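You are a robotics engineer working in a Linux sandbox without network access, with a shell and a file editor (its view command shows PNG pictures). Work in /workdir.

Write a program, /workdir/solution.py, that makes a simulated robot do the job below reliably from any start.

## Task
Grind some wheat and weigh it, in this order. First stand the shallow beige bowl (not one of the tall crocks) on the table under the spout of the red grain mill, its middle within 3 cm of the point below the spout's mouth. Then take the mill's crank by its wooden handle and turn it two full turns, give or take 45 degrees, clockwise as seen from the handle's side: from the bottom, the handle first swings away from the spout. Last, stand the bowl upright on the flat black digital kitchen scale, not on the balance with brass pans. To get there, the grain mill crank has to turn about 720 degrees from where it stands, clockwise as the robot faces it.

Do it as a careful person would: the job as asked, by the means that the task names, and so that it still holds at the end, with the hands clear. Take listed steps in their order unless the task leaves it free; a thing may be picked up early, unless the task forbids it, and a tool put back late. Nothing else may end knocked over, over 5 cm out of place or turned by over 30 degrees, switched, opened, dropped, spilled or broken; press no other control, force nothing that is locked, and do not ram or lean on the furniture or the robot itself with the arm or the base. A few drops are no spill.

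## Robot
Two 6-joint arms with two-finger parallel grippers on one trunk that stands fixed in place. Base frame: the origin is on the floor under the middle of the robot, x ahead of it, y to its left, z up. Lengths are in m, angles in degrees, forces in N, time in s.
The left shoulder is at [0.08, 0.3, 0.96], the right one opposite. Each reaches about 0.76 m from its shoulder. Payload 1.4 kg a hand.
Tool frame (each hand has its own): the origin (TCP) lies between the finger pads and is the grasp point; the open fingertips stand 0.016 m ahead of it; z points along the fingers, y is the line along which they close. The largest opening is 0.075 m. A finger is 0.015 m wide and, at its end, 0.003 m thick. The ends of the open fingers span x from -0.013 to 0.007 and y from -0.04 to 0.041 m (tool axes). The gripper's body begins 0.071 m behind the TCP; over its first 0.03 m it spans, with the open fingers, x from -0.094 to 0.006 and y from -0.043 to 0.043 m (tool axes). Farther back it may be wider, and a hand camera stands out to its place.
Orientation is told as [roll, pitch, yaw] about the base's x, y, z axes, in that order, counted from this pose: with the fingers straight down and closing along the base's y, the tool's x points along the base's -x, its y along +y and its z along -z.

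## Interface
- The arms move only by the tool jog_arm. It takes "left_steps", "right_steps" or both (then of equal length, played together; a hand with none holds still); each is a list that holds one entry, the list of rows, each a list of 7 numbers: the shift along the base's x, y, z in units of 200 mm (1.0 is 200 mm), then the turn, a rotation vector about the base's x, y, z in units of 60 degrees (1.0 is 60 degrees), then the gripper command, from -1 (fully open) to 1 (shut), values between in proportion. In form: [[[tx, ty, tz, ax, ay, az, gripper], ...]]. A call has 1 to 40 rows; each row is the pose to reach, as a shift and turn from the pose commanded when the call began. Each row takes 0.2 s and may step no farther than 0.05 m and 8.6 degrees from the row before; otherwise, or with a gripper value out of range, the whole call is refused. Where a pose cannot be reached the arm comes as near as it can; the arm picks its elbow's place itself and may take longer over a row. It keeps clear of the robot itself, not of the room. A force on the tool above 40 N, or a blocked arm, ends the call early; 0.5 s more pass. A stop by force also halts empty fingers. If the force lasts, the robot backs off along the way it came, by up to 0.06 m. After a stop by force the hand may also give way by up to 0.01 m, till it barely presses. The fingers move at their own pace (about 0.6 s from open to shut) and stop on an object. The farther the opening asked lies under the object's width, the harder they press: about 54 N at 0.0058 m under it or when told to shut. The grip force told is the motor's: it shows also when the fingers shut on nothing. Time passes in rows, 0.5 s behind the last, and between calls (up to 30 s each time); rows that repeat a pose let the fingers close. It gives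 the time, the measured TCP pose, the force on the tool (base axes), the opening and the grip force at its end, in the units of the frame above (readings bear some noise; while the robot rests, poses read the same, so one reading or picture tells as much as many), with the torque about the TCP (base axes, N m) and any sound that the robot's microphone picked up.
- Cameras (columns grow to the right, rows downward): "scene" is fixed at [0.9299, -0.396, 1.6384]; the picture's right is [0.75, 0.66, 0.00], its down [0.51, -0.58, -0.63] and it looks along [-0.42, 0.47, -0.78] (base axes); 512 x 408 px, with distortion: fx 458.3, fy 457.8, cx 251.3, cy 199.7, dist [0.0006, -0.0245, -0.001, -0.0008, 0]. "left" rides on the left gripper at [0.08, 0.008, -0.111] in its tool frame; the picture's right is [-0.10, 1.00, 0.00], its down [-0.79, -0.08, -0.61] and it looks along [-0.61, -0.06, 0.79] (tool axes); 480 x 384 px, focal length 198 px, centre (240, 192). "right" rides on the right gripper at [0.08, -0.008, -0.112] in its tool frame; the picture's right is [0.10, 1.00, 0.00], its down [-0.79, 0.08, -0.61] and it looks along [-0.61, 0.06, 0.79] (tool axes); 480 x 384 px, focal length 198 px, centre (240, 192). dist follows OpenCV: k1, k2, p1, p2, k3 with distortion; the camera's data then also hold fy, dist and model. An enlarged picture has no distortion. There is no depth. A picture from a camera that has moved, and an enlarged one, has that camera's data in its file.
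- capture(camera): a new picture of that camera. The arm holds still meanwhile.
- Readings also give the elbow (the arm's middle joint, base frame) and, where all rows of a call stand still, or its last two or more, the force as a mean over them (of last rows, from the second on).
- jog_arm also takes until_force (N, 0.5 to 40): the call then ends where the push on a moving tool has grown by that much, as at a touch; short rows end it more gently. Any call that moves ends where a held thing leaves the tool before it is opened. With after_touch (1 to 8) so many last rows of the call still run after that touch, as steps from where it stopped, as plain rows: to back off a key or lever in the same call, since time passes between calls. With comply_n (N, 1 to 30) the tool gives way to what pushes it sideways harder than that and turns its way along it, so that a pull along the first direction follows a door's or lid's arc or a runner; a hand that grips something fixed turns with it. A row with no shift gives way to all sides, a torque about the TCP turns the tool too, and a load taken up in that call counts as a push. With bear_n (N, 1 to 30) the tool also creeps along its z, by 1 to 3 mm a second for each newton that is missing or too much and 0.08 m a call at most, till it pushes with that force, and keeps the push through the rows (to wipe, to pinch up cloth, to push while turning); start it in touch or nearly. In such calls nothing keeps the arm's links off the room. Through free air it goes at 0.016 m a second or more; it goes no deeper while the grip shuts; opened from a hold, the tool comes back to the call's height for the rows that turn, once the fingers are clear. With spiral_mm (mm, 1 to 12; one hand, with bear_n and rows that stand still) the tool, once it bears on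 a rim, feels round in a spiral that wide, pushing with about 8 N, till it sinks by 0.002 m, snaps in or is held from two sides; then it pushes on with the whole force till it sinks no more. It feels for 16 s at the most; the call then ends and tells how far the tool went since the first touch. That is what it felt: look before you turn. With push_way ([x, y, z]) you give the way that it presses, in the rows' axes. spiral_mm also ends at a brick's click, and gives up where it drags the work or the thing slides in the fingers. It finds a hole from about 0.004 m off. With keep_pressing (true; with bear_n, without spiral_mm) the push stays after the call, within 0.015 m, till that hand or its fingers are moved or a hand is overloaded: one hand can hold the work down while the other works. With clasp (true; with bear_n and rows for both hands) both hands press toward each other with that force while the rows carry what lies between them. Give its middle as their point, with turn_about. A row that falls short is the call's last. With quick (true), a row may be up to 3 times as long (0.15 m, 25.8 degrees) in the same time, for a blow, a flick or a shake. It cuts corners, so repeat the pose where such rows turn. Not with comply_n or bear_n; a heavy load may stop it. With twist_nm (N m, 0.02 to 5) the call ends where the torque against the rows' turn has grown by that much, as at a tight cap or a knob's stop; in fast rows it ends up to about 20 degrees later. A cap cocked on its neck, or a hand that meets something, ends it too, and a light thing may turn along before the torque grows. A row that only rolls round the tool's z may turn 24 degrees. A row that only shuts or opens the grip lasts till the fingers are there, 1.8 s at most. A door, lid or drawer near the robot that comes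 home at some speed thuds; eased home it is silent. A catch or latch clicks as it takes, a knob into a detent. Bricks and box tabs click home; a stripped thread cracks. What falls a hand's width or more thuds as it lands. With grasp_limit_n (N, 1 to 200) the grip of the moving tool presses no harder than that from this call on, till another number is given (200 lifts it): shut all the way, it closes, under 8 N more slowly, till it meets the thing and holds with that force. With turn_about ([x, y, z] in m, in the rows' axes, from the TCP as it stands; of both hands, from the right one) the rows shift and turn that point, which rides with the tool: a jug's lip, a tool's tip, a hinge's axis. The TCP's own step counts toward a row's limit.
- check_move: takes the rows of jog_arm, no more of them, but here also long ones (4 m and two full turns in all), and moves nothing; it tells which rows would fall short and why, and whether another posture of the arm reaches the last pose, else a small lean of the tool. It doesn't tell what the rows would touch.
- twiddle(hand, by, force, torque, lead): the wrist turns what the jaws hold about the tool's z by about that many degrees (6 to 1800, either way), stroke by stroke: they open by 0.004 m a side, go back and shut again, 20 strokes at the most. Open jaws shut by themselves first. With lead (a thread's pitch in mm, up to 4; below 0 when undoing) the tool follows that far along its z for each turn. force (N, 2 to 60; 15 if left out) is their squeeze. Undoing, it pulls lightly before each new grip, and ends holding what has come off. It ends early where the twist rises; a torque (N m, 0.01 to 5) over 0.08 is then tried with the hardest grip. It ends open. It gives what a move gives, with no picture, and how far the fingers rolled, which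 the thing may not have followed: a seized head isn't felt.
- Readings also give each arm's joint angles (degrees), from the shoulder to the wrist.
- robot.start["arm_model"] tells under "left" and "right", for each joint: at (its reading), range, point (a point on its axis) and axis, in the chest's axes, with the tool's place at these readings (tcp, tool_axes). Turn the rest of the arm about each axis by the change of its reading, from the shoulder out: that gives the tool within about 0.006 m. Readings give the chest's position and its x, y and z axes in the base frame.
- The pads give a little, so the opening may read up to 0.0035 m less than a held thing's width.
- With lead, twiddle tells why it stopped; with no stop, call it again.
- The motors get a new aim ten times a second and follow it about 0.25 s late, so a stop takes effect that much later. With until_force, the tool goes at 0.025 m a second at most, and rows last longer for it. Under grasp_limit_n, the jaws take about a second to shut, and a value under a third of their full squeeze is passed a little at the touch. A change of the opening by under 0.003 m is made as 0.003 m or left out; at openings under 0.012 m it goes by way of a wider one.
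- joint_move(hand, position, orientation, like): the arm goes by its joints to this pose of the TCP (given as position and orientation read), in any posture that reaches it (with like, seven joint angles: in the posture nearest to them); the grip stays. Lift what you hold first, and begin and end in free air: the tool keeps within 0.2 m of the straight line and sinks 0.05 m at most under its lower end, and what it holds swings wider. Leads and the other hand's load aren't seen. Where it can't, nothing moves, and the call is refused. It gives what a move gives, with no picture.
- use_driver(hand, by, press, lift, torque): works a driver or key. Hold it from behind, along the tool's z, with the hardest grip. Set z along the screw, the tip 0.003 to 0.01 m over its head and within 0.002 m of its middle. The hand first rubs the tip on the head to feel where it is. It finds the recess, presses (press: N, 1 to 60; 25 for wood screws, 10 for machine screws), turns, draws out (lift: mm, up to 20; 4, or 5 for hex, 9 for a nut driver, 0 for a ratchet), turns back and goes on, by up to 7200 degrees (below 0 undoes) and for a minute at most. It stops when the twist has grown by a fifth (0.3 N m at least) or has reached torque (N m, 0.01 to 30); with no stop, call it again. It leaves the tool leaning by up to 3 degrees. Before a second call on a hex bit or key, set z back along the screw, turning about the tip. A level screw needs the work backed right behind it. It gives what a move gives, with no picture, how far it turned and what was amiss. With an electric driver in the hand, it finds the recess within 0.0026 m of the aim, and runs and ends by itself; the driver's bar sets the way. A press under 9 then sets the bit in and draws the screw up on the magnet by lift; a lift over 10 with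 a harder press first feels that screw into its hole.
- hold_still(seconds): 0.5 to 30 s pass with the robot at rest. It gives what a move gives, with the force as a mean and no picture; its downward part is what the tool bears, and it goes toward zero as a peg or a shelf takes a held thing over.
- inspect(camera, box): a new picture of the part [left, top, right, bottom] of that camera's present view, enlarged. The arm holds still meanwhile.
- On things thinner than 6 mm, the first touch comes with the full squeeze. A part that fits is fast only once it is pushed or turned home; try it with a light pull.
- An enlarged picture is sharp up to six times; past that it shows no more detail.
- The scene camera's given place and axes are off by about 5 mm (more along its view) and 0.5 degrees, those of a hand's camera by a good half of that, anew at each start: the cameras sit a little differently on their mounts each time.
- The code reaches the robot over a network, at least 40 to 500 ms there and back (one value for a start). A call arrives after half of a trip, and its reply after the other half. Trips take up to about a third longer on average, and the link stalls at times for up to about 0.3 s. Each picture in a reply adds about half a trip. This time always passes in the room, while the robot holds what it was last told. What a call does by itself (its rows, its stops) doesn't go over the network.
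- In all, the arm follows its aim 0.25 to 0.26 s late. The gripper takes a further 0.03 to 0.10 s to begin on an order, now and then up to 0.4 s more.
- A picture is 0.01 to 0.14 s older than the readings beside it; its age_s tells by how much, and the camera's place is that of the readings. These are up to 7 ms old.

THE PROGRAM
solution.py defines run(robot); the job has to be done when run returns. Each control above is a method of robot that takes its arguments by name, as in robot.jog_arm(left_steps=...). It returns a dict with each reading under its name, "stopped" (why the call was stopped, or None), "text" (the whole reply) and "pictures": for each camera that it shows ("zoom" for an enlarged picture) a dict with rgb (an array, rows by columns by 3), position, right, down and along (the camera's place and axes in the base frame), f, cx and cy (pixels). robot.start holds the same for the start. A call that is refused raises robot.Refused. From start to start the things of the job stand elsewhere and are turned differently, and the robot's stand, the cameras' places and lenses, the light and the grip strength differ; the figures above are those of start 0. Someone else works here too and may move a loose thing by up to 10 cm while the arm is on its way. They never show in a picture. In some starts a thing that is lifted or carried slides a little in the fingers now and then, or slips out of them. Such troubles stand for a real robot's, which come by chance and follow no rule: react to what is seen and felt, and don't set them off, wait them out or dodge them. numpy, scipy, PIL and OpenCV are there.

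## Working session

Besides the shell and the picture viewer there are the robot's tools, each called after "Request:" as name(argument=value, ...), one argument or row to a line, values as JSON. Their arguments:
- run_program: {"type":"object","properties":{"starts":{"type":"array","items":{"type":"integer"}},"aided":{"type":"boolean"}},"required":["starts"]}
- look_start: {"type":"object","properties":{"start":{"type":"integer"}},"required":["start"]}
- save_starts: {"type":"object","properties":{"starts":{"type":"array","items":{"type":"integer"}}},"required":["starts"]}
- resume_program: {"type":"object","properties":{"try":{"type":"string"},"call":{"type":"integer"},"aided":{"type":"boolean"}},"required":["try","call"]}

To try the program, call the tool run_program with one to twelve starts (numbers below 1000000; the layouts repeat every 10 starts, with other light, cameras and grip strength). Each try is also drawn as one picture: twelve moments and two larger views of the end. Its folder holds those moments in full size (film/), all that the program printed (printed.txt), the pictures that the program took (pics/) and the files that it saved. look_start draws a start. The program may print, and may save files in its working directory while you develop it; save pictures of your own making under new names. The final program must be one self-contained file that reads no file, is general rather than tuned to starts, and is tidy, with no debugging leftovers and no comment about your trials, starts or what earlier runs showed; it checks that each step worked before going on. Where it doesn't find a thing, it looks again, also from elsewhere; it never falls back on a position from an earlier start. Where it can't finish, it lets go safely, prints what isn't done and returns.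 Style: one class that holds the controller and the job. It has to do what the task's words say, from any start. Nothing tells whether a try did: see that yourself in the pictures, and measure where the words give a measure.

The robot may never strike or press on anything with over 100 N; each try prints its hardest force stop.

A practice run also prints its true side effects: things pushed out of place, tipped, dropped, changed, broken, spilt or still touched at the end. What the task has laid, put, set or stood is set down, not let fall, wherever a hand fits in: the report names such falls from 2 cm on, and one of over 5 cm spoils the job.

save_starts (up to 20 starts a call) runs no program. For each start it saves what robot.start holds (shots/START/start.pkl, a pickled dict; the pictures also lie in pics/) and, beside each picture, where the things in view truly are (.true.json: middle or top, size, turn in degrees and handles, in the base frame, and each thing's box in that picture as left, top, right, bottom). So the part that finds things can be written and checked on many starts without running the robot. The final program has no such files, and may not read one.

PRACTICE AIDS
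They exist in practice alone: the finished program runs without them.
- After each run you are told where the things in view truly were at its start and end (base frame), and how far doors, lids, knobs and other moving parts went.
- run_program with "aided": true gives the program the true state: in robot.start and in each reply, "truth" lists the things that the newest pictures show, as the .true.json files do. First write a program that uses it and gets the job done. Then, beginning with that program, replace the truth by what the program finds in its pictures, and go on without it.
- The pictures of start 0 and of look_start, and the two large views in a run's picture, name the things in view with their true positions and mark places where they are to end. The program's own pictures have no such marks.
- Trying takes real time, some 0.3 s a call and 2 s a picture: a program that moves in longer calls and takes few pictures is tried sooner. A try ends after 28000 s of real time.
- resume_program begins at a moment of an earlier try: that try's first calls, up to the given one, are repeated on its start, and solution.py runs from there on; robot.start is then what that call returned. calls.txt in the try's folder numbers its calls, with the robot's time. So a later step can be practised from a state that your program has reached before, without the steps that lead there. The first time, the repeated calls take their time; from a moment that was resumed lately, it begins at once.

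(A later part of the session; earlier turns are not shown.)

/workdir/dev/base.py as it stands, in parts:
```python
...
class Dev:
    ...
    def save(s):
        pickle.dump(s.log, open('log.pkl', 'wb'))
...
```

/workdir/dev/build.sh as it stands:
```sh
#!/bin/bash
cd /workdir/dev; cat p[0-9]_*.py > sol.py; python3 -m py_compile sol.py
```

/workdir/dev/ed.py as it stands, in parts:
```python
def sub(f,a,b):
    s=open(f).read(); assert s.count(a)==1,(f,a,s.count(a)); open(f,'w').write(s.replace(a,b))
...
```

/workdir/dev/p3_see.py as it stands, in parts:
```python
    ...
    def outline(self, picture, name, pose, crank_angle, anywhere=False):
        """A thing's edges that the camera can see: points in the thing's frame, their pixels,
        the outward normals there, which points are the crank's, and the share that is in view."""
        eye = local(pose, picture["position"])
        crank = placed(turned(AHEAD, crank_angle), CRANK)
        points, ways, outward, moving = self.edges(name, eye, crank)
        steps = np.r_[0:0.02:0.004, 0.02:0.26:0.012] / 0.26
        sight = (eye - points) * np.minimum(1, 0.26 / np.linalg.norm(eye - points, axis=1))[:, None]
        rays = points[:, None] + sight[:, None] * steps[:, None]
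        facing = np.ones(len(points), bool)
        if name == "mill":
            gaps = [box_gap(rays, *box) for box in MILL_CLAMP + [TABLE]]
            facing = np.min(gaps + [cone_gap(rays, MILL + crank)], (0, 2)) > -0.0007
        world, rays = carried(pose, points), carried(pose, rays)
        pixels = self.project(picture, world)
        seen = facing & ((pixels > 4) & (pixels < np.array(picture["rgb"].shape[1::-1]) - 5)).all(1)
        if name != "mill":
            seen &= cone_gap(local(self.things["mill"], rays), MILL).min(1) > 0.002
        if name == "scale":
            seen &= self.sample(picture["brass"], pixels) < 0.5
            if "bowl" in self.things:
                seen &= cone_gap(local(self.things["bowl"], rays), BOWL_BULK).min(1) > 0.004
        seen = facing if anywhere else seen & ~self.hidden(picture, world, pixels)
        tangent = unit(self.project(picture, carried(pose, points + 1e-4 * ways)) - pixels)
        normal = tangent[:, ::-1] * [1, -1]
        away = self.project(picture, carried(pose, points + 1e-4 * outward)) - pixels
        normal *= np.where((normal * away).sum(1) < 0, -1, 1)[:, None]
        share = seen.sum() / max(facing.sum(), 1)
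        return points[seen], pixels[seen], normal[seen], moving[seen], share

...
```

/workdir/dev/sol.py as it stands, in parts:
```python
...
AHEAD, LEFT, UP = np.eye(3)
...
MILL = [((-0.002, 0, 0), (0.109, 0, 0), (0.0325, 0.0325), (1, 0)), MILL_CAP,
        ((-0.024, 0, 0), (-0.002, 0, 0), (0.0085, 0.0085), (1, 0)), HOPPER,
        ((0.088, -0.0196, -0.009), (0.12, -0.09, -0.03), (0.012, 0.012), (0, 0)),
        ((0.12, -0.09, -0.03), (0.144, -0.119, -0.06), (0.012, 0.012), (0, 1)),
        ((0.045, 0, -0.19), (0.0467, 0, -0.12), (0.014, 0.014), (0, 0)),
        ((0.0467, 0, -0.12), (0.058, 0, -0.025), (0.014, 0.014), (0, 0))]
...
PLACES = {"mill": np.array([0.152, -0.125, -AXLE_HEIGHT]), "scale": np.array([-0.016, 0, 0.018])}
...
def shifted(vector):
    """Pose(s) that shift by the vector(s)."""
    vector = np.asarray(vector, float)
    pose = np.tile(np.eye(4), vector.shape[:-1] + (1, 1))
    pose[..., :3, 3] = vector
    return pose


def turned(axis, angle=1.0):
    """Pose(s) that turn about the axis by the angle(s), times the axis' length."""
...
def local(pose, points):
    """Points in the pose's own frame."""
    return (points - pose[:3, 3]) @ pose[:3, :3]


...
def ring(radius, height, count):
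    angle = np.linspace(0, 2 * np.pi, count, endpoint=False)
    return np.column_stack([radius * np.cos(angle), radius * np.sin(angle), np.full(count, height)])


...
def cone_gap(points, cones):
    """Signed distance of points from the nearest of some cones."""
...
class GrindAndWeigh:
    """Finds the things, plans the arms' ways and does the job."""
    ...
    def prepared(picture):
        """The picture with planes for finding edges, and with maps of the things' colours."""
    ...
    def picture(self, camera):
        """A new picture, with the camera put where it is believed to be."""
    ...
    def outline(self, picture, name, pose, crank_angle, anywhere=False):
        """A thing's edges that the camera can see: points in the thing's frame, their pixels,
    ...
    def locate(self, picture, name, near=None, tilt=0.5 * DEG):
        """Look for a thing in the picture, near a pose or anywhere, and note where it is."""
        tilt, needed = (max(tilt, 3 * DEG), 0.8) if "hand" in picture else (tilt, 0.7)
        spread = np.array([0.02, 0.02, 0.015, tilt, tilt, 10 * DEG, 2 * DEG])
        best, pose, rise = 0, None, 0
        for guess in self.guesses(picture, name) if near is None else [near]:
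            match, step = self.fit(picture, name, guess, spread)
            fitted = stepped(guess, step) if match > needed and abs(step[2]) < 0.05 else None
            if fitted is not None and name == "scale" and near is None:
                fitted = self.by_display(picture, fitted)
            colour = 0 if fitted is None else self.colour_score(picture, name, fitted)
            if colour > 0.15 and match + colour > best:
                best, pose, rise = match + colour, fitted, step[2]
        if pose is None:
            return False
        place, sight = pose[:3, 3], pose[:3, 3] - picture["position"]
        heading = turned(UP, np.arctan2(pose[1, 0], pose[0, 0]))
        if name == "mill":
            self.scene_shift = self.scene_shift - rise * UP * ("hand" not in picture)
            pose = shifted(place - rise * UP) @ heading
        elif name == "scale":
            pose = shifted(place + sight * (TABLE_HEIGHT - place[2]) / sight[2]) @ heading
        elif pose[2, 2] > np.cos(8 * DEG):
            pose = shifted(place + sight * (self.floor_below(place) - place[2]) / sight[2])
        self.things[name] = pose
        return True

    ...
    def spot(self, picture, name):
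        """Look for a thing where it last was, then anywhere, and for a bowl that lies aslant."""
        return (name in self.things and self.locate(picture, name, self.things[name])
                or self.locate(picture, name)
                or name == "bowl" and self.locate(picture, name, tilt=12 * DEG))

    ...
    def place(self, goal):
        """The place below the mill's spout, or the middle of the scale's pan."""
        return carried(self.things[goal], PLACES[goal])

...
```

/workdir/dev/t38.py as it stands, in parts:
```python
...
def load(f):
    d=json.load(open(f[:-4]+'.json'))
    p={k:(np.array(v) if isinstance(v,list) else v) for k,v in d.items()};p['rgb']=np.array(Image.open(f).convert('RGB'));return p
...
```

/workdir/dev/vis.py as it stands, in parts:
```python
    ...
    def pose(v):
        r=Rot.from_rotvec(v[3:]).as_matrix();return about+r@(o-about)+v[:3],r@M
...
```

View /workdir/pics/o134.png

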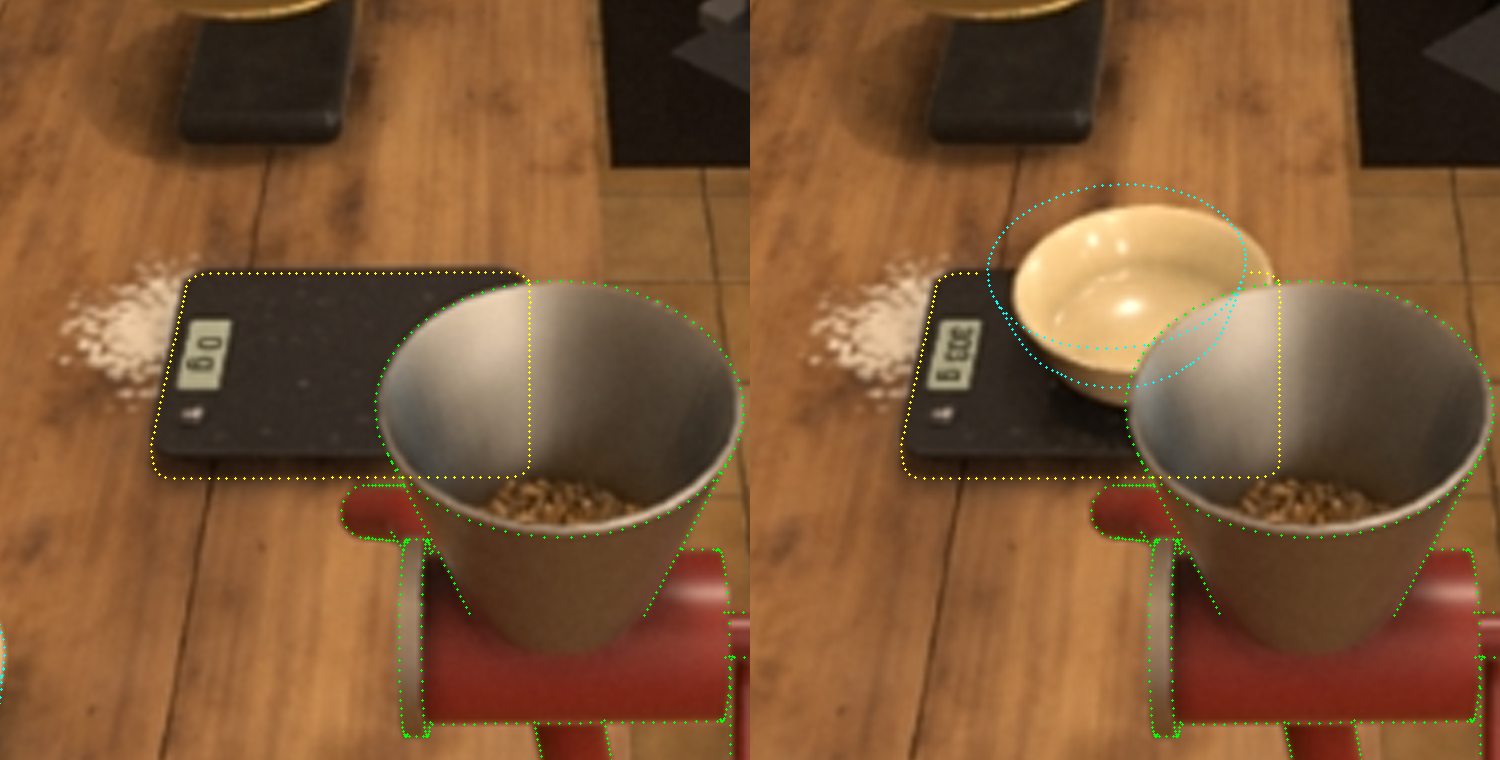

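```bash
cd /workdir/dev; export OMP_NUM_THREADS=1; cat ed.py; nproc; python - <<'EOF'
from ed import *
sub('p3_see.py','''        steps = np.r_[0:0.02:0.004, 0.02:0.26:0.012] / 0.26
        sight = (eye - points) * np.minimum(1, 0.26 / np.linalg.norm(eye - points, axis=1))[:, None]
''','''        far = 0.26 if name == "mill" else 0.8
        steps = np.r_[0:0.02:0.004, 0.02:far:0.012] / far
        sight = (eye - points) * np.minimum(1, far / np.linalg.norm(eye - points, axis=1))[:, None]
''')
EOF
./build.sh; python t38.py 042_start134 0; ls ../shots | wc -l; ls bak8
```

```text
def sub(f,a,b):
    s=open(f).read(); assert s.count(a)==1,(f,a,s.count(a)); open(f,'w').write(s.replace(a,b))
def between(f,a,b,new):
    s=open(f).read(); i=s.index(a); j=s.index(b,i); open(f,'w').write(s[:i]+new+s[j:])
1
000 bowl [ 0.915 -0.302  0.84 ] scale [ 0.572 -0.347  0.84 ] 
001 bowl [ 0.915 -0.302  0.84 ] scale [ 0.572 -0.347  0.84 ] match 0.99 share 0.69 colour 0.61 step [-25. -34. -39.]
002 bowl [ 0.915 -0.302  0.84 ] scale [ 0.572 -0.347  0.84 ] match 0.98 share 0.69 colour 0.61 step [-25. -34. -40.]
003 bowl [ 0.915 -0.302  0.84 ] scale [ 0.572 -0.347  0.84 ] match 0.99 share 0.69 colour 0.61 step [-25. -34. -39.]
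017 bowl [ 0.915 -0.302  0.84 ] scale False match 0.58 share 0.69 colour 0.31 step [  8.  -6. -13.]
057 bowl [ 0.669 -0.161  0.84 ] scale [ 0.572 -0.347  0.84 ] match 0.98 share 0.66 colour 0.60 step [-24. -33. -38.]
064 bowl [ 0.694 -0.23   0.84 ] scale [ 0.574 -0.339  0.84 ] match 0.82 share 0.53 colour 0.45 step [-4.  1. -8.]
070 bowl [ 0.694 -0.229  0.84 ] scale [ 0.574 -0.339  0.84 ] match 1.00 share 0.53 colour 0.50 step [-4. -6. -7.]
076 bowl [ 0.694 -0.229  0.84 ] scale [ 0.574 -0.338  0.84 ] match 0.90 share 0.53 colour 0.45 step [-3. -3. -4.]
092 bowl [ 0.714 -0.163  0.84 ] scale [ 0.575 -0.337  0.84 ] match 0.78 share 0.69 colour 0.37 step [-1. -1. -3.]
100 bowl [ 0.711 -0.159  0.84 ] scale [ 0.574 -0.338  0.84 ] match 0.98 share 0.69 colour 0.55 step [-3. -4. -4.]
106 bowl [ 0.711 -0.159  0.84 ] scale [ 0.574 -0.338  0.84 ] match 0.99 share 0.69 colour 0.54 step [-2. -3. -4.]
125 bowl [ 0.711 -0.159  0.84 ] scale [ 0.574 -0.338  0.84 ] match 0.98 share 0.69 colour 0.55 step [-3. -4. -4.]
140 bowl [ 0.711 -0.159  0.84 ] scale [ 0.574 -0.338  0.84 ] match 0.98 share 0.69 colour 0.55 step [-3. -3. -4.]
154 bowl [ 0.711 -0.158  0.84 ] scale [ 0.574 -0.338  0.84 ] match 0.96 share 0.69 colour 0.55 step [-2. -3. -4.]
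166 bowl [ 0.711 -0.159  0.84 ] scale [ 0.574 -0.338  0.84 ] match 0.99 share 0.69 colour 0.54 step [-2. -3. -4.]
176 bowl [ 0.711 -0.159  0.84 ] scale [ 0.572 -0.341  0.84 ] match 0.79 share 0.69 colour 0.44 step [-5. -6. -4.]
193 bowl [ 0.535 -0.348  0.858] scale [ 0.566 -0.348  0.84 ] match 0.84 share 0.48 colour 0.40 step [-15. -20. -15.]
196 bowl [ 0.552 -0.321  0.858] scale [ 0.567 -0.348  0.84 ] match 0.86 share 0.49 colour 0.39 step [-10. -14. -16.]
202 bowl [ 0.552 -0.315  0.858] scale [ 0.566 -0.348  0.84 ] match 0.84 share 0.46 colour 0.43 step [-10. -13. -14.]
203 bowl [ 0.552 -0.315  0.858] scale [ 0.567 -0.348  0.84 ] match 0.83 share 0.46 colour 0.45 step [-11. -15. -18.]
219 bowl [ 0.552 -0.315  0.858] scale [ 0.567 -0.348  0.84 ] match 0.83 share 0.46 colour 0.38 step [-12. -16. -18.]
226 bowl [ 0.552 -0.315  0.858] scale [ 0.567 -0.348  0.84 ] match 0.85 share 0.46 colour 0.44 step [-12. -16. -18.]
227 bowl [ 0.552 -0.315  0.858] scale [ 0.567 -0.348  0.84 ] match 0.86 share 0.46 colour 0.45 step [-12. -16. -18.]
242 bowl [ 0.552 -0.315  0.858] scale [ 0.567 -0.348  0.84 ] match 0.83 share 0.46 colour 0.40 step [-12. -15. -18.]
249 bowl [ 0.552 -0.315  0.858] scale [ 0.567 -0.348  0.84 ] match 0.83 share 0.46 colour 0.44 step [-11. -15. -17.]
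250 bowl [ 0.552 -0.315  0.858] scale [ 0.567 -0.348  0.84 ] match 0.86 share 0.46 colour 0.44 step [-12. -16. -18.]
265 bowl [ 0.552 -0.315  0.858] scale [ 0.567 -0.348  0.84 ] match 0.85 share 0.46 colour 0.50 step [-12. -15. -18.]
272 bowl [ 0.552 -0.315  0.858] scale [ 0.567 -0.348  0.84 ] match 0.85 share 0.46 colour 0.45 step [-12. -15. -18.]
273 bowl [ 0.552 -0.315  0.858] scale [ 0.567 -0.348  0.84 ] match 0.85 share 0.46 colour 0.44 step [-12. -15. -18.]
288 bowl [ 0.552 -0.314  0.858] scale [ 0.567 -0.348  0.84 ] match 0.83 share 0.46 colour 0.44 step [-12. -16. -18.]
295 bowl [ 0.552 -0.315  0.858] scale [ 0.567 -0.348  0.84 ] match 0.83 share 0.46 colour 0.45 step [-12. -16. -18.]
296 bowl [ 0.552 -0.315  0.858] scale [ 0.567 -0.348  0.84 ] match 0.83 share 0.46 colour 0.44 step [-12. -15. -18.]
311 bowl [ 0.552 -0.315  0.858] scale [ 0.567 -0.348  0.84 ] match 0.83 share 0.46 colour 0.39 step [-12. -16. -18.]
318 bowl [ 0.552 -0.315  0.858] scale [ 0.567 -0.348  0.84 ] match 0.85 share 0.46 colour 0.45 step [-12. -15. -18.]
319 bowl [ 0.552 -0.315  0.858] scale [ 0.567 -0.348  0.84 ] match 0.83 share 0.46 colour 0.44 step [-11. -15. -17.]
332 bowl [ 0.551 -0.314  0.858] scale [ 0.567 -0.348  0.84 ] match 0.83 share 0.46 colour 0.44 step [-11. -15. -18.]
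339 bowl [ 0.552 -0.315  0.858] scale [ 0.567 -0.348  0.84 ] match 0.85 share 0.46 colour 0.44 step [-11. -15. -18.]
340 bowl [ 0.552 -0.315  0.858] scale [ 0.567 -0.348  0.84 ] match 0.83 share 0.46 colour 0.44 step [-11. -15. -18.]
353 bowl [ 0.552 -0.315  0.858] scale [ 0.567 -0.348  0.84 ] match 0.83 share 0.46 colour 0.41 step [-11. -14. -16.]
360 bowl [ 0.552 -0.315  0.858] scale [ 0.567 -0.348  0.84 ] match 0.83 share 0.46 colour 0.45 step [-11. -15. -18.]
361 bowl [ 0.552 -0.315  0.858] scale [ 0.567 -0.348  0.84 ] match 0.83 share 0.46 colour 0.44 step [-12. -16. -18.]
80
p1_head.py
p2_arm.py
p3_see.py
p4_move.py
p5_job.py
sol.py
```

```bash
cd /workdir/dev; export OMP_NUM_THREADS=1; cat ../shots/4/pics/000_scene.true.json | head -c 1500; ls ../shots/4 ../shots/4/pics; cat > t40.py <<'EOF'
import sys,glob,json,pickle,types,importlib.util,time
import numpy as np
def mod(path):
    sp=importlib.util.spec_from_file_location('m',path);m=importlib.util.module_from_spec(sp);sp.loader.exec_module(m);return m
old,new=mod('bak8/sol.py'),mod('sol.py')
np.set_printoptions(suppress=True,precision=3,linewidth=200)
for s in eval(sys.argv[1]):
    st=pickle.load(open(f'/workdir/shots/{s}/start.pkl','rb'))
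    out=[]
    for m in (old,new):
        j=m.GrindAndWeigh(types.SimpleNamespace(start=st))
        p=j.prepared(st['pictures']['scene'])
        if not j.locate(p,'mill'): out.append(None); continue
        p['position']=p['position']+j.scene_shift
        t=time.time()
        b=j.spot(p,'bowl');c=j.spot(p,'scale')
        out.append((b and j.things['bowl'][:2,3].copy(),c and j.things['scale'][:2,3].copy(),time.time()-t))
    txt=''
    if out[1] is not None:
        j.hidden=lambda p,pts,px: np.zeros(len(pts),bool)
        sh=[j.outline(p,'bowl',j.things['bowl'],0)[-1] if b else -1, j.outline(p,'bowl',m.shifted(j.place('mill')),0)[-1]]
        if c:
            sh.append(j.outline(p,'scale',j.things['scale'],0)[-1])
            j.things['bowl']=m.shifted(j.place('scale'))
            sh+= [j.outline(p,'bowl',j.things['bowl'],0)[-1],j.outline(p,'scale',j.things['scale'],0)[-1]]
        txt=np.array(sh).round(2)
    d=lambda a,b:('both no' if a is False and b is False else 'OLD no' if a is False else 'NEW no' if b is False else f'{np.linalg.norm(a-b)*1e3:.1f}')
    print(s,p['position'].round(2),txt,*( [d(out[0][k],out[1][k]) for k in (0,1)]+[f'{out[0][2]:.1f} {out[1][2]:.1f}'] if out[1] else ['no mill']),flush=True)
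EOF
timeout 570 python t40.py '[l+10*k for l in range(10) for k in range(8)]'
```

```text
{"time_s": 0.0, "things": [{"name": "flour bowl", "centre": [0.904, -0.306, 0.871], "size": [0.15, 0.15, 0.061], "yaw": -161.0, "tilt": 0, "foot_top_z": [0.84, 0.901], "box": [59, 269, 146, 347]}, {"name": "grain mill catching spot", "top": [0.704, -0.159, 0.84], "size": [0.12, 0.12], "yaw": -135.0}, {"name": "grain mill crank", "centre": [0.66, 0.061, 0.952], "handles": [[0.647, 0.074, 0.92]], "moves": "turns", "axis": [0.71, -0.71, 0.0], "pivot": [0.684, 0.037, 1.04], "now": -0.0, "shut_open": [0.0, 360.0], "box": [340, 241, 382, 297]}, {"name": "kitchen scale pan", "top": [0.543, -0.337, 0.858], "size": [0.146, 0.14], "yaw": 45.0}, {"name": "kitchen scale", "centre": [0.556, -0.349, 0.849], "size": [0.17, 0.22, 0.018], "yaw": 45.0, "tilt": 0, "foot_top_z": [0.84, 0.858], "box": [154, 166, 256, 230]}, {"name": "kitchen scale tare button", "centre": [0.655, -0.371, 0.859], "handles": [[0.655, -0.371, 0.861]], "moves": "slides", "axis": [0.0, 0.0, -1.0], "now": -0.0, "shut_open": [0.0, 0.002], "box": [165, 215, 173, 221]}]}../shots/4:
pics
start.pkl

../shots/4/pics:
000_left.json
000_left.png
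000_left.true.json
000_right.json
000_right.png
000_right.true.json
000_scene.json
000_scene.png
000_scene.true.json
0 [ 0.93 -0.4   1.63] [1.   1.   1.   1.   0.74] 0.0 0.0 0.4 0.5
10 [ 0.99 -0.49  1.53] [1.   1.   1.   1.   0.69] 0.0 0.0 0.4 0.5
20 [ 0.33 -0.54  1.61] [1.   1.   1.   1.   0.82] 0.0 0.0 0.5 0.6
30 [ 0.95 -0.57  1.48] [1.   1.   0.88 1.   0.58] 0.0 0.0 0.4 0.5
40 [ 0.9  -0.5   1.58] [1.  1.  1.  1.  0.7] 0.0 0.0 0.4 0.5
50 [ 0.44 -0.66  1.52] [1.   1.   1.   1.   0.79] 0.0 0.0 0.4 0.5
60 [ 1.13 -0.45  1.39] [1.  1.  1.  1.  0.7] 0.0 0.0 0.4 0.5
70 [ 0.85 -0.53  1.58] [1.   1.   1.   1.   0.71] 0.0 0.0 0.4 0.5
1 [ 0.91 -0.23  1.72] [1.   0.97 1.   1.   0.74] 0.0 0.0 0.4 0.5
11 [0.79 0.75 1.49] [0.91 0.86 1.   1.   0.73] 0.0 0.0 0.5 0.6
21 [ 1.11 -0.21  1.55] [1.   1.   1.   1.   0.69] 0.0 0.0 0.4 0.5
31 [0.82 0.77 1.42] [0.93 0.94 0.87 1.   0.73] 0.1 0.0 0.5 0.6
41 [0.82 1.   1.74] [0.93 0.79 1.   1.   0.74] 0.0 0.0 0.5 0.7
51 [ 0.91 -0.24  1.7 ] [1.   1.   1.   1.   0.74] 0.0 0.0 0.4 0.5
61 [ 1.13 -0.35  1.42] [1.   1.   0.92 1.   0.62] 0.0 0.0 0.5 0.6
71 [ 0.93 -0.46  1.54] [1.  1.  0.9 1.  0.6] 0.0 0.0 0.4 0.5
2 [ 0.8  -0.52  1.68] [1.   0.97 1.   1.   0.76] 0.0 0.0 0.4 0.5
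12 [ 0.71 -0.64  1.63] [1.   1.   1.   1.   0.78] 0.0 0.0 0.5 0.6
22 [ 0.98 -0.55  1.52] [1.   1.   1.   1.   0.69] 0.0 0.0 0.4 0.5
32 [ 0.92 -0.83  1.86] [1.   1.   1.   1.   0.71] 0.0 0.0 0.5 0.6
42 [ 1.01 -1.29  1.93] [1.   1.   0.79 1.   0.51] 0.0 0.0 0.5 0.6
52 [ 0.61 -0.67  1.64] [1.   1.   1.   1.   0.83] 0.0 0.0 0.4 0.5
62 [ 0.78 -0.7   1.52] [1.  1.  1.  1.  0.7] 0.0 0.0 0.5 0.5
72 [ 0.94 -0.68  1.44] [1.   1.   1.   1.   0.69] 0.0 0.0 0.4 0.5
3 [ 0.7  -0.55  1.66] [1.   0.95 1.   1.   0.77] 0.0 0.0 0.4 0.5
13 [ 0.57 -0.62  1.65] [1.   0.96 1.   1.   0.73] 0.0 0.0 0.4 0.6
23 [1.29 0.46 1.72] [0.97 0.76 0.59 1.   0.5 ] 0.0 6.6 0.6 0.7
33 [1.08 0.16 1.56] [0.97 0.78 1.   1.   0.74] 0.0 0.0 0.6 0.6
43 [1.29 0.4  1.75] [0.97 0.72 0.9  1.   0.79] 0.0 0.0 0.6 0.7
53 [1.18 0.15 1.43] [1.   0.98 0.79 1.   0.69] 0.0 0.0 0.5 0.6
63 [1.13 0.25 1.46] [0.99 0.8  0.78 1.   0.69] 0.0 0.3 0.5 0.6
73 [ 0.77 -0.71  1.97] [1.   0.95 1.   1.   0.77] 0.0 0.0 0.4 0.5
4 [1.12 0.14 1.56] [1.   0.76 1.   1.   0.75] 0.0 0.0 0.5 0.6
14 [ 0.52 -0.82  1.56] [1.   1.   1.   1.   0.69] 0.0 0.0 0.4 0.5
24 [ 0.74 -0.81  1.57] [1.   1.   1.   1.   0.69] 0.0 0.0 0.4 0.5
34 [ 0.01 -0.55  1.55] [1.   1.   1.   1.   0.79] 0.0 0.0 0.4 0.5
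44 [1.12 0.17 1.54] [1.   0.73 1.   1.   0.77] 0.0 0.0 0.5 0.6
54 [1.17 0.28 1.39] [1.   0.92 0.81 0.9  0.6 ] 0.0 1.4 0.6 0.7
64 [-0.21 -0.76  1.72] [1.   1.   1.   1.   0.79] 0.0 0.0 0.4 0.5
74 [ 0.86 -0.61  1.67] [1.   0.95 1.   1.   0.78] 0.0 0.0 0.4 0.5
5 [ 0.15 -0.84  1.83] [1.   0.96 1.   1.   0.84] 0.0 0.0 0.4 0.5
15 [-0.01 -0.73  1.83] [1.   0.96 1.   1.   0.84] 0.0 0.0 0.4 0.5
25 [1.21 0.2  1.52] [1.   0.93 1.   1.   0.79] 0.0 0.0 0.5 0.7
35 [ 0.02 -1.34  1.8 ] [1.   1.   0.8  1.   0.53] 0.0 0.0 0.5 0.5
45 [ 0.06 -0.88  1.78] [1.   1.   1.   1.   0.83] 0.0 0.0 0.4 0.5
55 [ 0.49 -1.03  1.7 ] [1.   1.   1.   1.   0.69] 0.0 0.0 0.4 0.5
65 [1.13 0.29 1.52] [1.   0.9  0.96 1.   0.75] 0.0 0.2 0.5 0.6
75 [ 0.02 -0.78  1.81] [1.   0.97 1.   1.   0.84] 0.0 0.0 0.4 0.5
6 [ 0.46 -0.83  1.62] [1.  1.  1.  1.  0.7] 0.0 0.0 0.4 0.5
16 [ 0.6  -0.78  1.64] [1.   1.   1.   1.   0.73] 0.0 0.0 0.4 0.5
26 [ 0.61 -0.86  1.55] [1.   1.   1.   1.   0.69] 0.0 0.0 0.4 0.5
36 [ 0.58 -0.97  1.42] [1.   1.   0.92 1.   0.61] 0.0 0.0 0.4 0.5
46 [ 0.7  -0.77  1.6 ] [1.   1.   1.   1.   0.72] 0.0 0.0 0.4 0.5
56 [1.6  0.61 1.75] [1.   0.93 0.82 1.   0.73] 0.0 11.5 0.5 0.6
66 [ 0.61 -0.93  1.48] [1.   1.   1.   1.   0.69] 0.0 0.0 0.4 0.5
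76 [ 0.72 -0.81  1.58] [1.   1.   1.   1.   0.69] 0.0 0.0 0.4 0.5
7 [ 0.2  -0.67  1.79] [1.   0.96 1.   1.   0.84] 0.0 0.0 0.4 0.5
17 [ 0.63 -0.76  1.74] [1.   0.96 1.   1.   0.75] 0.0 0.0 0.4 0.5
27 [ 0.6  -0.99  2.04] [1.   0.96 1.   1.   0.75] 0.0 0.0 0.4 0.5
37 [-0.06 -0.93  1.95] [1.   1.   0.95 1.   0.77] 0.0 0.0 0.4 0.5
47 [ 0.5  -0.95  1.58] [1.   1.   1.   1.   0.69] 0.0 0.0 0.4 0.5
57 [ 0.7  -0.77  1.73] [1.   0.95 1.   1.   0.77] 0.0 0.0 0.4 0.5
67 [ 0.7  -0.82  1.7 ] [1.   1.   1.   1.   0.72] 0.0 0.0 0.4 0.5
77 [ 0.32 -0.9   1.64] [1.  1.  1.  1.  0.7] 0.0 0.0 0.4 0.5
8 [ 0.96 -0.46  1.6 ] [1.  1.  1.  1.  0.7] 0.0 0.0 0.4 0.5
18 [ 0.39 -0.63  1.54] [1.   1.   1.   1.   0.79] 0.0 0.0 0.4 0.5
28 [ 0.86 -0.64  1.46] [1.   1.   0.9  1.   0.62] 0.0 0.0 0.4 0.5
38 [ 1.15 -0.44  1.42] [1.   1.   0.97 1.   0.68] 0.0 0.0 0.4 0.5
48 [ 1.08 -0.2   1.64] [1.   0.96 1.   1.   0.75] 0.0 0.0 0.4 0.5
58 [ 1.16 -0.12  1.59] [1.   1.   1.   1.   0.69] 0.0 0.0 0.4 0.5
68 [ 1.17 -0.2   1.54] [1.  1.  1.  1.  0.7] 0.0 0.0 0.4 0.5
78 [ 0.9  -0.43  1.66] [1.   1.   1.   1.   0.74] 0.0 0.0 0.4 0.5
9 [1.32 0.38 1.86] [1.   0.66 0.9  1.   0.68] 0.0 0.4 0.5 0.6
19 [ 0.63 -0.76  1.66] [1.  1.  1.  1.  0.7] 0.0 0.0 0.4 0.5
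29 [ 0.57 -1.02  1.91] [1.  1.  1.  1.  0.7] 0.0 0.0 0.4 0.5
39 [ 0.72 -0.78  1.63] [1.   1.   1.   1.   0.69] 0.0 0.0 0.4 0.5
49 [ 0.55 -0.79  1.66] [1.  1.  1.  1.  0.7] 0.0 0.0 0.4 0.5
59 [1.15 0.11 1.63] [1.   0.81 1.   1.   0.73] 0.0 0.0 0.5 0.6
69 [1.05 0.29 1.62] [1.   0.54 0.84 1.   0.62] 0.0 1.0 0.5 0.6
79 [0.97 0.25 1.71] [1.   0.54 1.   1.   0.79] 0.0 0.0 0.5 0.6
```

```bash
cd /workdir/dev; export OMP_NUM_THREADS=1; sed -n 160,215p ../runs/042_start134/calls.txt | cut -c1-100; cat ../runs/042_start134/printed.txt; cat > t41.py <<'EOF'
import sys,glob,json,pickle,types
from PIL import Image
from sol import *
from t38 import load
run='042_start134'
j=GrindAndWeigh(types.SimpleNamespace(start=pickle.load(open('/workdir/shots/4/start.pkl','rb'))))
j.hidden=lambda p,pts,px: np.zeros(len(pts),bool)
p=j.prepared(load(f'/workdir/runs/{run}/pics/002_scene.png'))
j.locate(p,'mill'); p['position']=p['position']+j.scene_shift
j.locate(p,'bowl'); j.locate(p,'scale')
j.things['bowl']=shifted((0.552,-0.315,0.858))
keep=dict(j.things)
ims=[]
for n in ('207_left','215_right','220_right','221_right'):
    j.things=dict(keep)
    p=j.prepared(load(f'/workdir/runs/{run}/pics/{n}.png')); p['hand']=n[4:]
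    im=cv2.resize(p['rgb'],None,fx=1.6,fy=1.6,interpolation=cv2.INTER_CUBIC)
    for name,c in (('mill',(0,255,0)),('scale',(255,255,0)),('bowl',(0,255,255))):
        for q in j.outline(p,name,j.things[name],0)[1]:
            cv2.circle(im,tuple(int(v) for v in (q+.5)*1.6),1,c,-1)
    print(n,p['position'],j.spot(p,'bowl'),j.things['bowl'][:3,3],j.things['bowl'][2,2],j.spot(p,'scale'),j.things['scale'][:3,3])
    ims.append(im)
Image.fromarray(np.vstack([np.hstack(ims[:2]),np.hstack(ims[2:])])).save('/workdir/pics/o134b.png')
EOF
python t41.py
```

```text
160 427.9 s jog_arm
161 431.4 s jog_arm
162 432.5 s jog_arm
163 432.7 s capture
164 436.4 s jog_arm
165 437.4 s jog_arm
166 437.6 s capture
167 439.1 s jog_arm
168 441.7 s jog_arm
169 447.4 s jog_arm
170 453.0 s jog_arm
171 457.8 s jog_arm
172 458.0 s capture
173 459.4 s capture
174 466.0 s jog_arm
175 471.6 s jog_arm
176 475.1 s jog_arm
177 475.4 s capture
178 482.0 s jog_arm
179 487.7 s jog_arm
180 491.2 s jog_arm
181 496.8 s jog_arm
182 502.3 s jog_arm
183 506.1 s jog_arm
184 506.4 s capture
185 513.4 s jog_arm
186 518.7 s jog_arm
187 519.0 s capture
188 520.1 s capture
189 520.9 s capture
190 527.0 s jog_arm
191 532.5 s jog_arm
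192 538.1 s jog_arm
193 540.8 s jog_arm
194 541.1 s capture
195 542.4 s capture
196 549.0 s jog_arm
197 554.5 s jog_arm
198 558.1 s jog_arm
199 558.4 s capture
200 564.7 s jog_arm
201 570.4 s jog_arm
202 573.9 s jog_arm
203 579.6 s jog_arm
204 585.2 s jog_arm
205 589.0 s jog_arm
206 589.3 s capture
207 596.5 s jog_arm
208 601.9 s jog_arm
209 602.2 s capture
210 603.2 s capture
211 604.1 s capture
212 610.3 s jog_arm
213 615.8 s jog_arm
214 621.4 s jog_arm
215 623.8 s jog_arm
The wheat is ground and the bowl stands on the scale.
207_left [0.138 0.296 1.149] True [ 0.573 -0.359  0.858] 1.0 True [ 0.596 -0.389  0.84 ]
215_right [ 0.137 -0.296  1.151] False [ 0.552 -0.315  0.858] 1.0 True [ 0.562 -0.369  0.84 ]
220_right [ 0.474 -0.239  1.007] True [ 0.554 -0.315  0.858] 1.0 False [ 0.572 -0.347  0.84 ]
221_right [ 0.474 -0.239  1.007] True [ 0.554 -0.315  0.858] 1.0 False [ 0.572 -0.347  0.84 ]
```

View /workdir/pics/o134b.png

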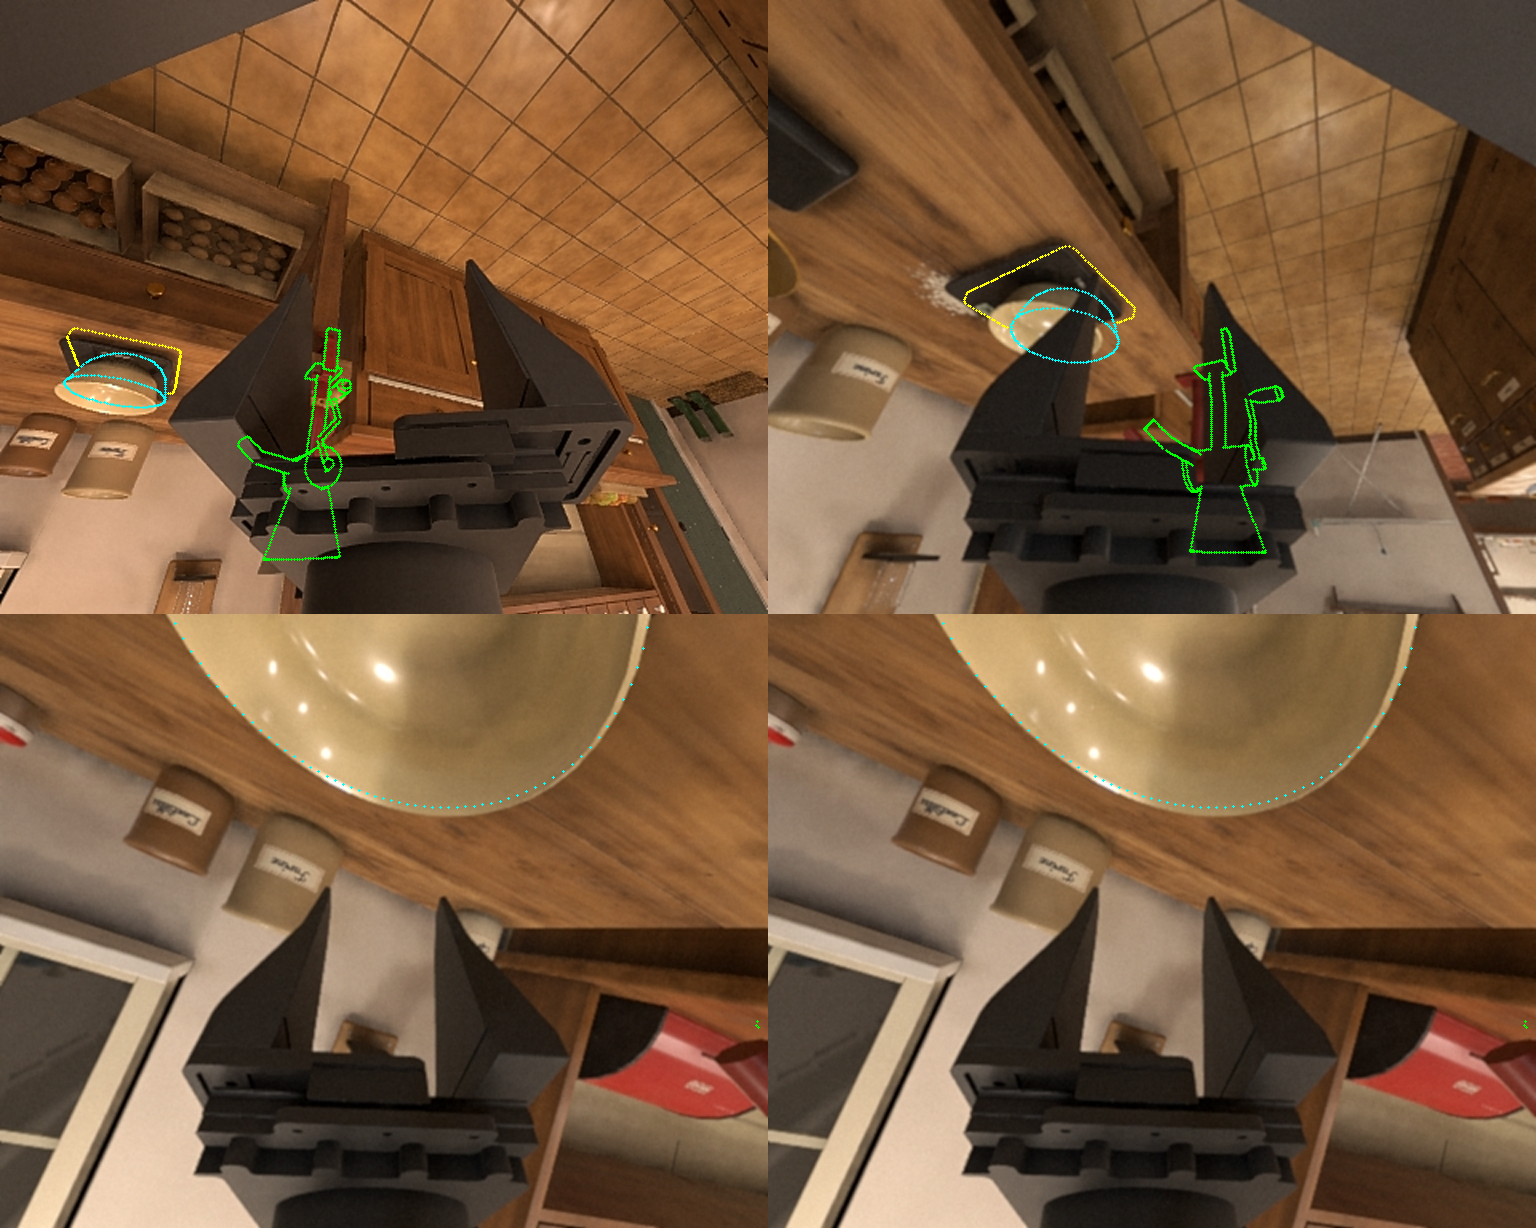

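```bash
cd /workdir/dev; export OMP_NUM_THREADS=1; cp sol.py /tmp/sol_a.py; python - <<'EOF'
from ed import *
sub('p3_see.py','''        place, sight = pose[:3, 3], pose[:3, 3] - picture["position"]
''','''        place = pose[:3, 3]
        sight = UP if "hand" in picture else place - picture["position"]
''')
sub('p3_see.py','''        """Look for a thing in the picture, near a pose or anywhere, and note where it is."""
''','''        """Look for a thing in the picture, near a pose or anywhere, and note where it is.

        The scene camera is surer of a thing's direction, a hand's camera of its distance."""
''')
EOF
./build.sh; cat > t42.py <<'EOF'
import sys,glob,json,pickle,types,importlib.util
import numpy as np
from t38 import load
def mod(path):
    sp=importlib.util.spec_from_file_location('m',path);m=importlib.util.module_from_spec(sp);sp.loader.exec_module(m);return m
np.set_printoptions(suppress=True,precision=3,linewidth=200)
run='042_start134'
for m in (mod('/tmp/sol_a.py'),mod('sol.py')):
    j=m.GrindAndWeigh(types.SimpleNamespace(start=pickle.load(open('/workdir/shots/4/start.pkl','rb'))))
    j.hidden=lambda p,pts,px: np.zeros(len(pts),bool)
    p=j.prepared(load(f'/workdir/runs/{run}/pics/002_scene.png'))
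    j.locate(p,'mill'); p['position']=p['position']+j.scene_shift
    j.locate(p,'bowl'); j.locate(p,'scale')
    j.things['bowl']=m.shifted((0.552,-0.315,0.858)); j.things['scale'][:2,3]=(0.567,-0.348)
    keep=dict(j.things)
    for n in '207_left 231_left 254_left 300_left 365_left 215_right 239_right 262_right 308_right 220_right 243_right 266_right 289_right 333_right'.split():
        j.things=dict(keep)
        p=j.prepared(load(f'/workdir/runs/{run}/pics/{n}.png')); p['hand']=n[4:]
        b=j.spot(p,'bowl');c=j.spot(p,'scale')
        print(n,b and ((j.things['bowl']-keep['bowl'])[:3,3]*1e3).round(),c and ((j.things['scale']-keep['scale'])[:3,3]*1e3).round())
    print()
EOF
python t42.py; cat var.sh dev.sh; cat x8.py | head -40
```

```text
207_left [ 21. -44.   0.] [ 29. -41.   0.]
231_left [ 20. -45.   0.] [ 27. -42.   0.]
254_left [ 19. -44.   0.] [ 26. -40.   0.]
300_left [ 19. -44.   0.] [ 26. -40.   0.]
365_left [ 20. -45.   0.] [ 28. -42.   0.]
215_right False [ -5. -21.   0.]
239_right False [ -5. -20.   0.]
262_right False [ -4. -20.   0.]
308_right False [ -4. -21.   0.]
220_right [ 2. -0.  0.] False
243_right [ 2. -0.  0.] False
266_right [1. 1. 0.] False
289_right [-3. -1.  0.] False
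333_right [3. 2. 0.] False

207_left [  3. -16.   0.] [ 17. -22.   0.]
231_left [  2. -17.   0.] [ 15. -24.   0.]
254_left [  2. -17.   0.] [ 16. -25.   0.]
300_left [  1. -17.   0.] [ 15. -24.   0.]
365_left [  2. -17.   0.] [ 17. -25.   0.]
215_right False [  2. -22.   0.]
239_right False [  3. -22.   0.]
262_right False [  2. -22.   0.]
308_right False [  3. -22.   0.]
220_right [-0.  2.  0.] False
243_right [-0.  1.  0.] False
266_right [-0.  3.  0.] False
289_right [-8. -1.  0.] False
333_right [-3.  4.  0.] False

#!/bin/bash
cd /workdir/dev; sed "s/__VARIANT__/$2/" $1 > xv.py; ./dev.sh xv.py
#!/bin/bash
cd /workdir/dev; ./build.sh; cat sol.py wrap.py $1 > ../solution.py; python3 -m py_compile ../solution.py
def run(robot):
    np.set_printoptions(suppress=True, linewidth=200, precision=3)
    q0 = np.array([-2., 91.3, 17.8, -9.6, 67.6, -83.6]) * DEG; SAG = np.array([0, 1.4, 0.9, 5.5, 0, 0]) * DEG; s0 = 0
    fk = lambda s: GrindAndWeigh.forward('right', q0 + s * SAG)[0]
    for opening, s in __VARIANT__:
        n = max(1, int(abs(s - s0) / 0.3 + 0.99))
        rows = [(difference(fk(s0), fk(s0 + (s - s0) * k / n)) / ROW_UNITS).tolist() + [1 - 2 * opening / 75] for k in range(1, n + 1)]; s0 = s
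        r = robot.jog_arm(right_steps=[rows])
        tr = {t['name']: t for t in robot.capture(camera='right').get('truth', [])}.get('flour bowl', {})
        print(opening, s, r['stopped'] and r['stopped'][:70], [k for k in r if 'reach' in k], r['right_position'], r['right_orientation'], np.delete(r['right_joint angles'], 2), r['right_grip_width'], r['right_contact_force'], tr.get('centre'), tr.get('tilt'))
```

```bash
cd /workdir/dev; export OMP_NUM_THREADS=1; cat > t43.py <<'EOF'
import sys,glob,json,pickle,types,os
from sol import *
from PIL import Image, ImageDraw
np.set_printoptions(suppress=True,precision=2,linewidth=200)
def truth(l):
    t={x['name']:x for x in json.load(open(f'/workdir/shots/{l}/pics/000_scene.true.json'))['things']}
    return t
cams={}
for f in glob.glob('/workdir/shots/*/pics/000_scene.json'): cams[int(f.split('/')[3])]=json.load(open(f))['position']
for f in glob.glob('/workdir/runs/*_start*/pics/000_scene.json'): cams.setdefault(int(f.split('/')[3].split('start')[1]),json.load(open(f))['position'])
rows=[]
for s,c in sorted(cams.items()):
    t=truth(s if os.path.exists(f'/workdir/shots/{s}') else s%10)
    k=t.get('grain mill crank')
    if not k: k=next(truth(u)['grain mill crank'] for u in range(s%10,80,10) if 'grain mill crank' in truth(u))
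    M=shifted(k['pivot'])@turned(UP,np.arctan2(k['axis'][1],k['axis'][0]))
    e=local(M,np.array(c))
    def vis(place):
        rim=place+ring(0.075,0.06,60)
        rays=rim[:,None]+(e-rim)[:,None]*np.linspace(0,1,200)[:,None]
        return (cone_gap(rays,MILL).min(1)>0.002).mean()
    d=e-PLACES['mill']
    rows.append((s,np.degrees(np.arctan2(d[1],d[0])),np.degrees(np.arctan2(d[2],np.hypot(*d[:2]))),np.linalg.norm(d),vis(PLACES['mill'])))
rows=np.array(rows)
print(len(rows)); print(rows[np.argsort(rows[:,4])[:14]]); print(rows[np.argsort(-rows[:,1])[:8]]); print(rows[np.argsort(rows[:,1])[:4]])
EOF
python t43.py
```

```text
109
[[134.    97.71  52.8    0.9    0.53]
 [136.    95.12  52.47   1.15   0.53]
 [120.   156.13  44.92   1.34   0.55]
 [ 69.    97.83  56.59   0.95   0.55]
 [ 79.   103.13  63.38   0.98   0.57]
 [113.   147.07  36.61   0.96   0.57]
 [  9.    85.8   53.02   1.27   0.6 ]
 [ 43.    84.94  49.82   1.19   0.62]
 [ 44.    82.77  52.78   0.88   0.63]
 [  4.    80.55  54.45   0.89   0.65]
 [ 23.    88.1   46.98   1.18   0.65]
 [ 33.    77.67  57.87   0.85   0.68]
 [ 41.    76.31  52.88   1.13   0.68]
 [ 59.    74.98  59.43   0.93   0.72]]
[[120.   156.13  44.92   1.34   0.55]
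 [113.   147.07  36.61   0.96   0.57]
 [ 79.   103.13  63.38   0.98   0.57]
 [ 69.    97.83  56.59   0.95   0.55]
 [134.    97.71  52.8    0.9    0.53]
 [136.    95.12  52.47   1.15   0.53]
 [ 65.    91.04  39.98   1.07   0.83]
 [ 54.    88.22  40.8    0.84   0.87]]
[[ 138.   -122.33   49.11    1.12    0.97]
 [  20.   -117.77   42.97    1.13    1.  ]
 [  18.   -111.39   38.96    1.12    1.  ]
 [  50.   -107.55   37.49    1.12    1.  ]]
```

```bash
cd /workdir/dev; export OMP_NUM_THREADS=1; diff bak8/sol.py sol.py; awk 'length>100' sol.py | wc -l; timeout 560 python fakerobot.py 'range(10)' 2>&1 | tail -25; cp sol.py ../solution.py; mkdir -p bak9; cp p?_*.py sol.py bak9/
```

```text
463,464c463,465
<         steps = np.r_[0:0.02:0.004, 0.02:0.26:0.012] / 0.26
<         sight = (eye - points) * np.minimum(1, 0.26 / np.linalg.norm(eye - points, axis=1))[:, None]
---
>         far = 0.26 if name == "mill" else 0.8
>         steps = np.r_[0:0.02:0.004, 0.02:far:0.012] / far
>         sight = (eye - points) * np.minimum(1, far / np.linalg.norm(eye - points, axis=1))[:, None]
618c619,621
<         """Look for a thing in the picture, near a pose or anywhere, and note where it is."""
---
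>         """Look for a thing in the picture, near a pose or anywhere, and note where it is.
> 
>         The scene camera is surer of a thing's direction, a hand's camera of its distance."""
632c635,636
<         place, sight = pose[:3, 3], pose[:3, 3] - picture["position"]
---
>         place = pose[:3, 3]
>         sight = UP if "hand" in picture else place - picture["position"]
0
The wheat is ground and the bowl stands on the scale.
1 l0.96/t0s12 r-0.55/t0s6 l>140(1.00) l>230(1.00) l>400(0.76) l>580(0.81) l>720(0.71) l0.92/t0s11 r-0.55/t0s6 rows 971 calls 94 8s
The wheat is ground and the bowl stands on the scale.
0 l0.93/t0s12 r-0.23/t0s6 l>160(1.00) l>320(1.00) l>400(1.00) l>570(1.00) l>720(1.00) l0.31/t0s13 r-0.23/t0s6 rows 1051 calls 98 8s
The wheat is ground and the bowl stands on the scale.
3 l-0.13/t0s13 r0.93/t0s12 l>190(0.99) l>360(1.00) l>550(0.99) l>720(1.00) l0.31/t0s13 r0.72/t0s4 rows 968 calls 87 6s
The wheat is ground and the bowl stands on the scale.
2 l-0.24/t7s13 r0.55/t14s12 l>50(0.72) l>130(0.36) l>210(1.00) l>320(1.00) l>410(0.72) l>490(0.36) l>570(1.00) l>720(0.68) l-0.31/t0s13 r0.93/t0s10 rows 1599 calls 135 14s
The wheat is ground and the bowl stands on the scale.
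4 l-1.00/t63s11 r0.02/t63s10 relay l-1.00/t63s4 r0.03/t63s2 l-0.11/t0s13 r0.90/t0s12 l>170(1.00) l>350(0.99) l>540(1.00) l>720(1.00) l-0.16/t0s13 r0.73/t0s4 rows 1265 calls 111 14s
The wheat is ground and the bowl stands on the scale.
5 l-1.00/t0s13 r0.93/t0s12 l>180(1.00) l>360(1.00) l>540(1.00) l>720(1.00) l-0.92/t0s6 r0.98/t0s0 rows 1061 calls 89 9s
The wheat is ground and the bowl stands on the scale.
6 l-1.00/t0s13 r0.78/t0s12 l>190(0.99) l>360(1.00) l>550(0.99) l>720(1.00) l-0.41/t0s13 r0.90/t0s5 rows 1027 calls 88 7s
The wheat is ground and the bowl stands on the scale.
7 l-1.00/t0s13 r0.93/t0s12 l>190(1.00) l>360(1.00) l>550(1.00) l>720(1.00) l-0.09/t0s13 r0.93/t0s5 rows 988 calls 87 7s
The wheat is ground and the bowl stands on the scale.
8 l0.52/t7s12 r-0.29/t7s6 l>160(1.00) l>320(1.00) l>400(1.00) l>570(1.00) l>720(1.00) l0.34/t0s13 r-0.22/t0s6 rows 1052 calls 98 8s
The wheat is ground and the bowl stands on the scale.
9 l-0.84/t21s13 r0.33/t21s12 l>40(1.00) l>220(0.77) l>400(1.00) l>580(0.77) l>720(1.00) l-0.19/t0s13 r0.81/t0s12 rows 1016 calls 101 7s
```

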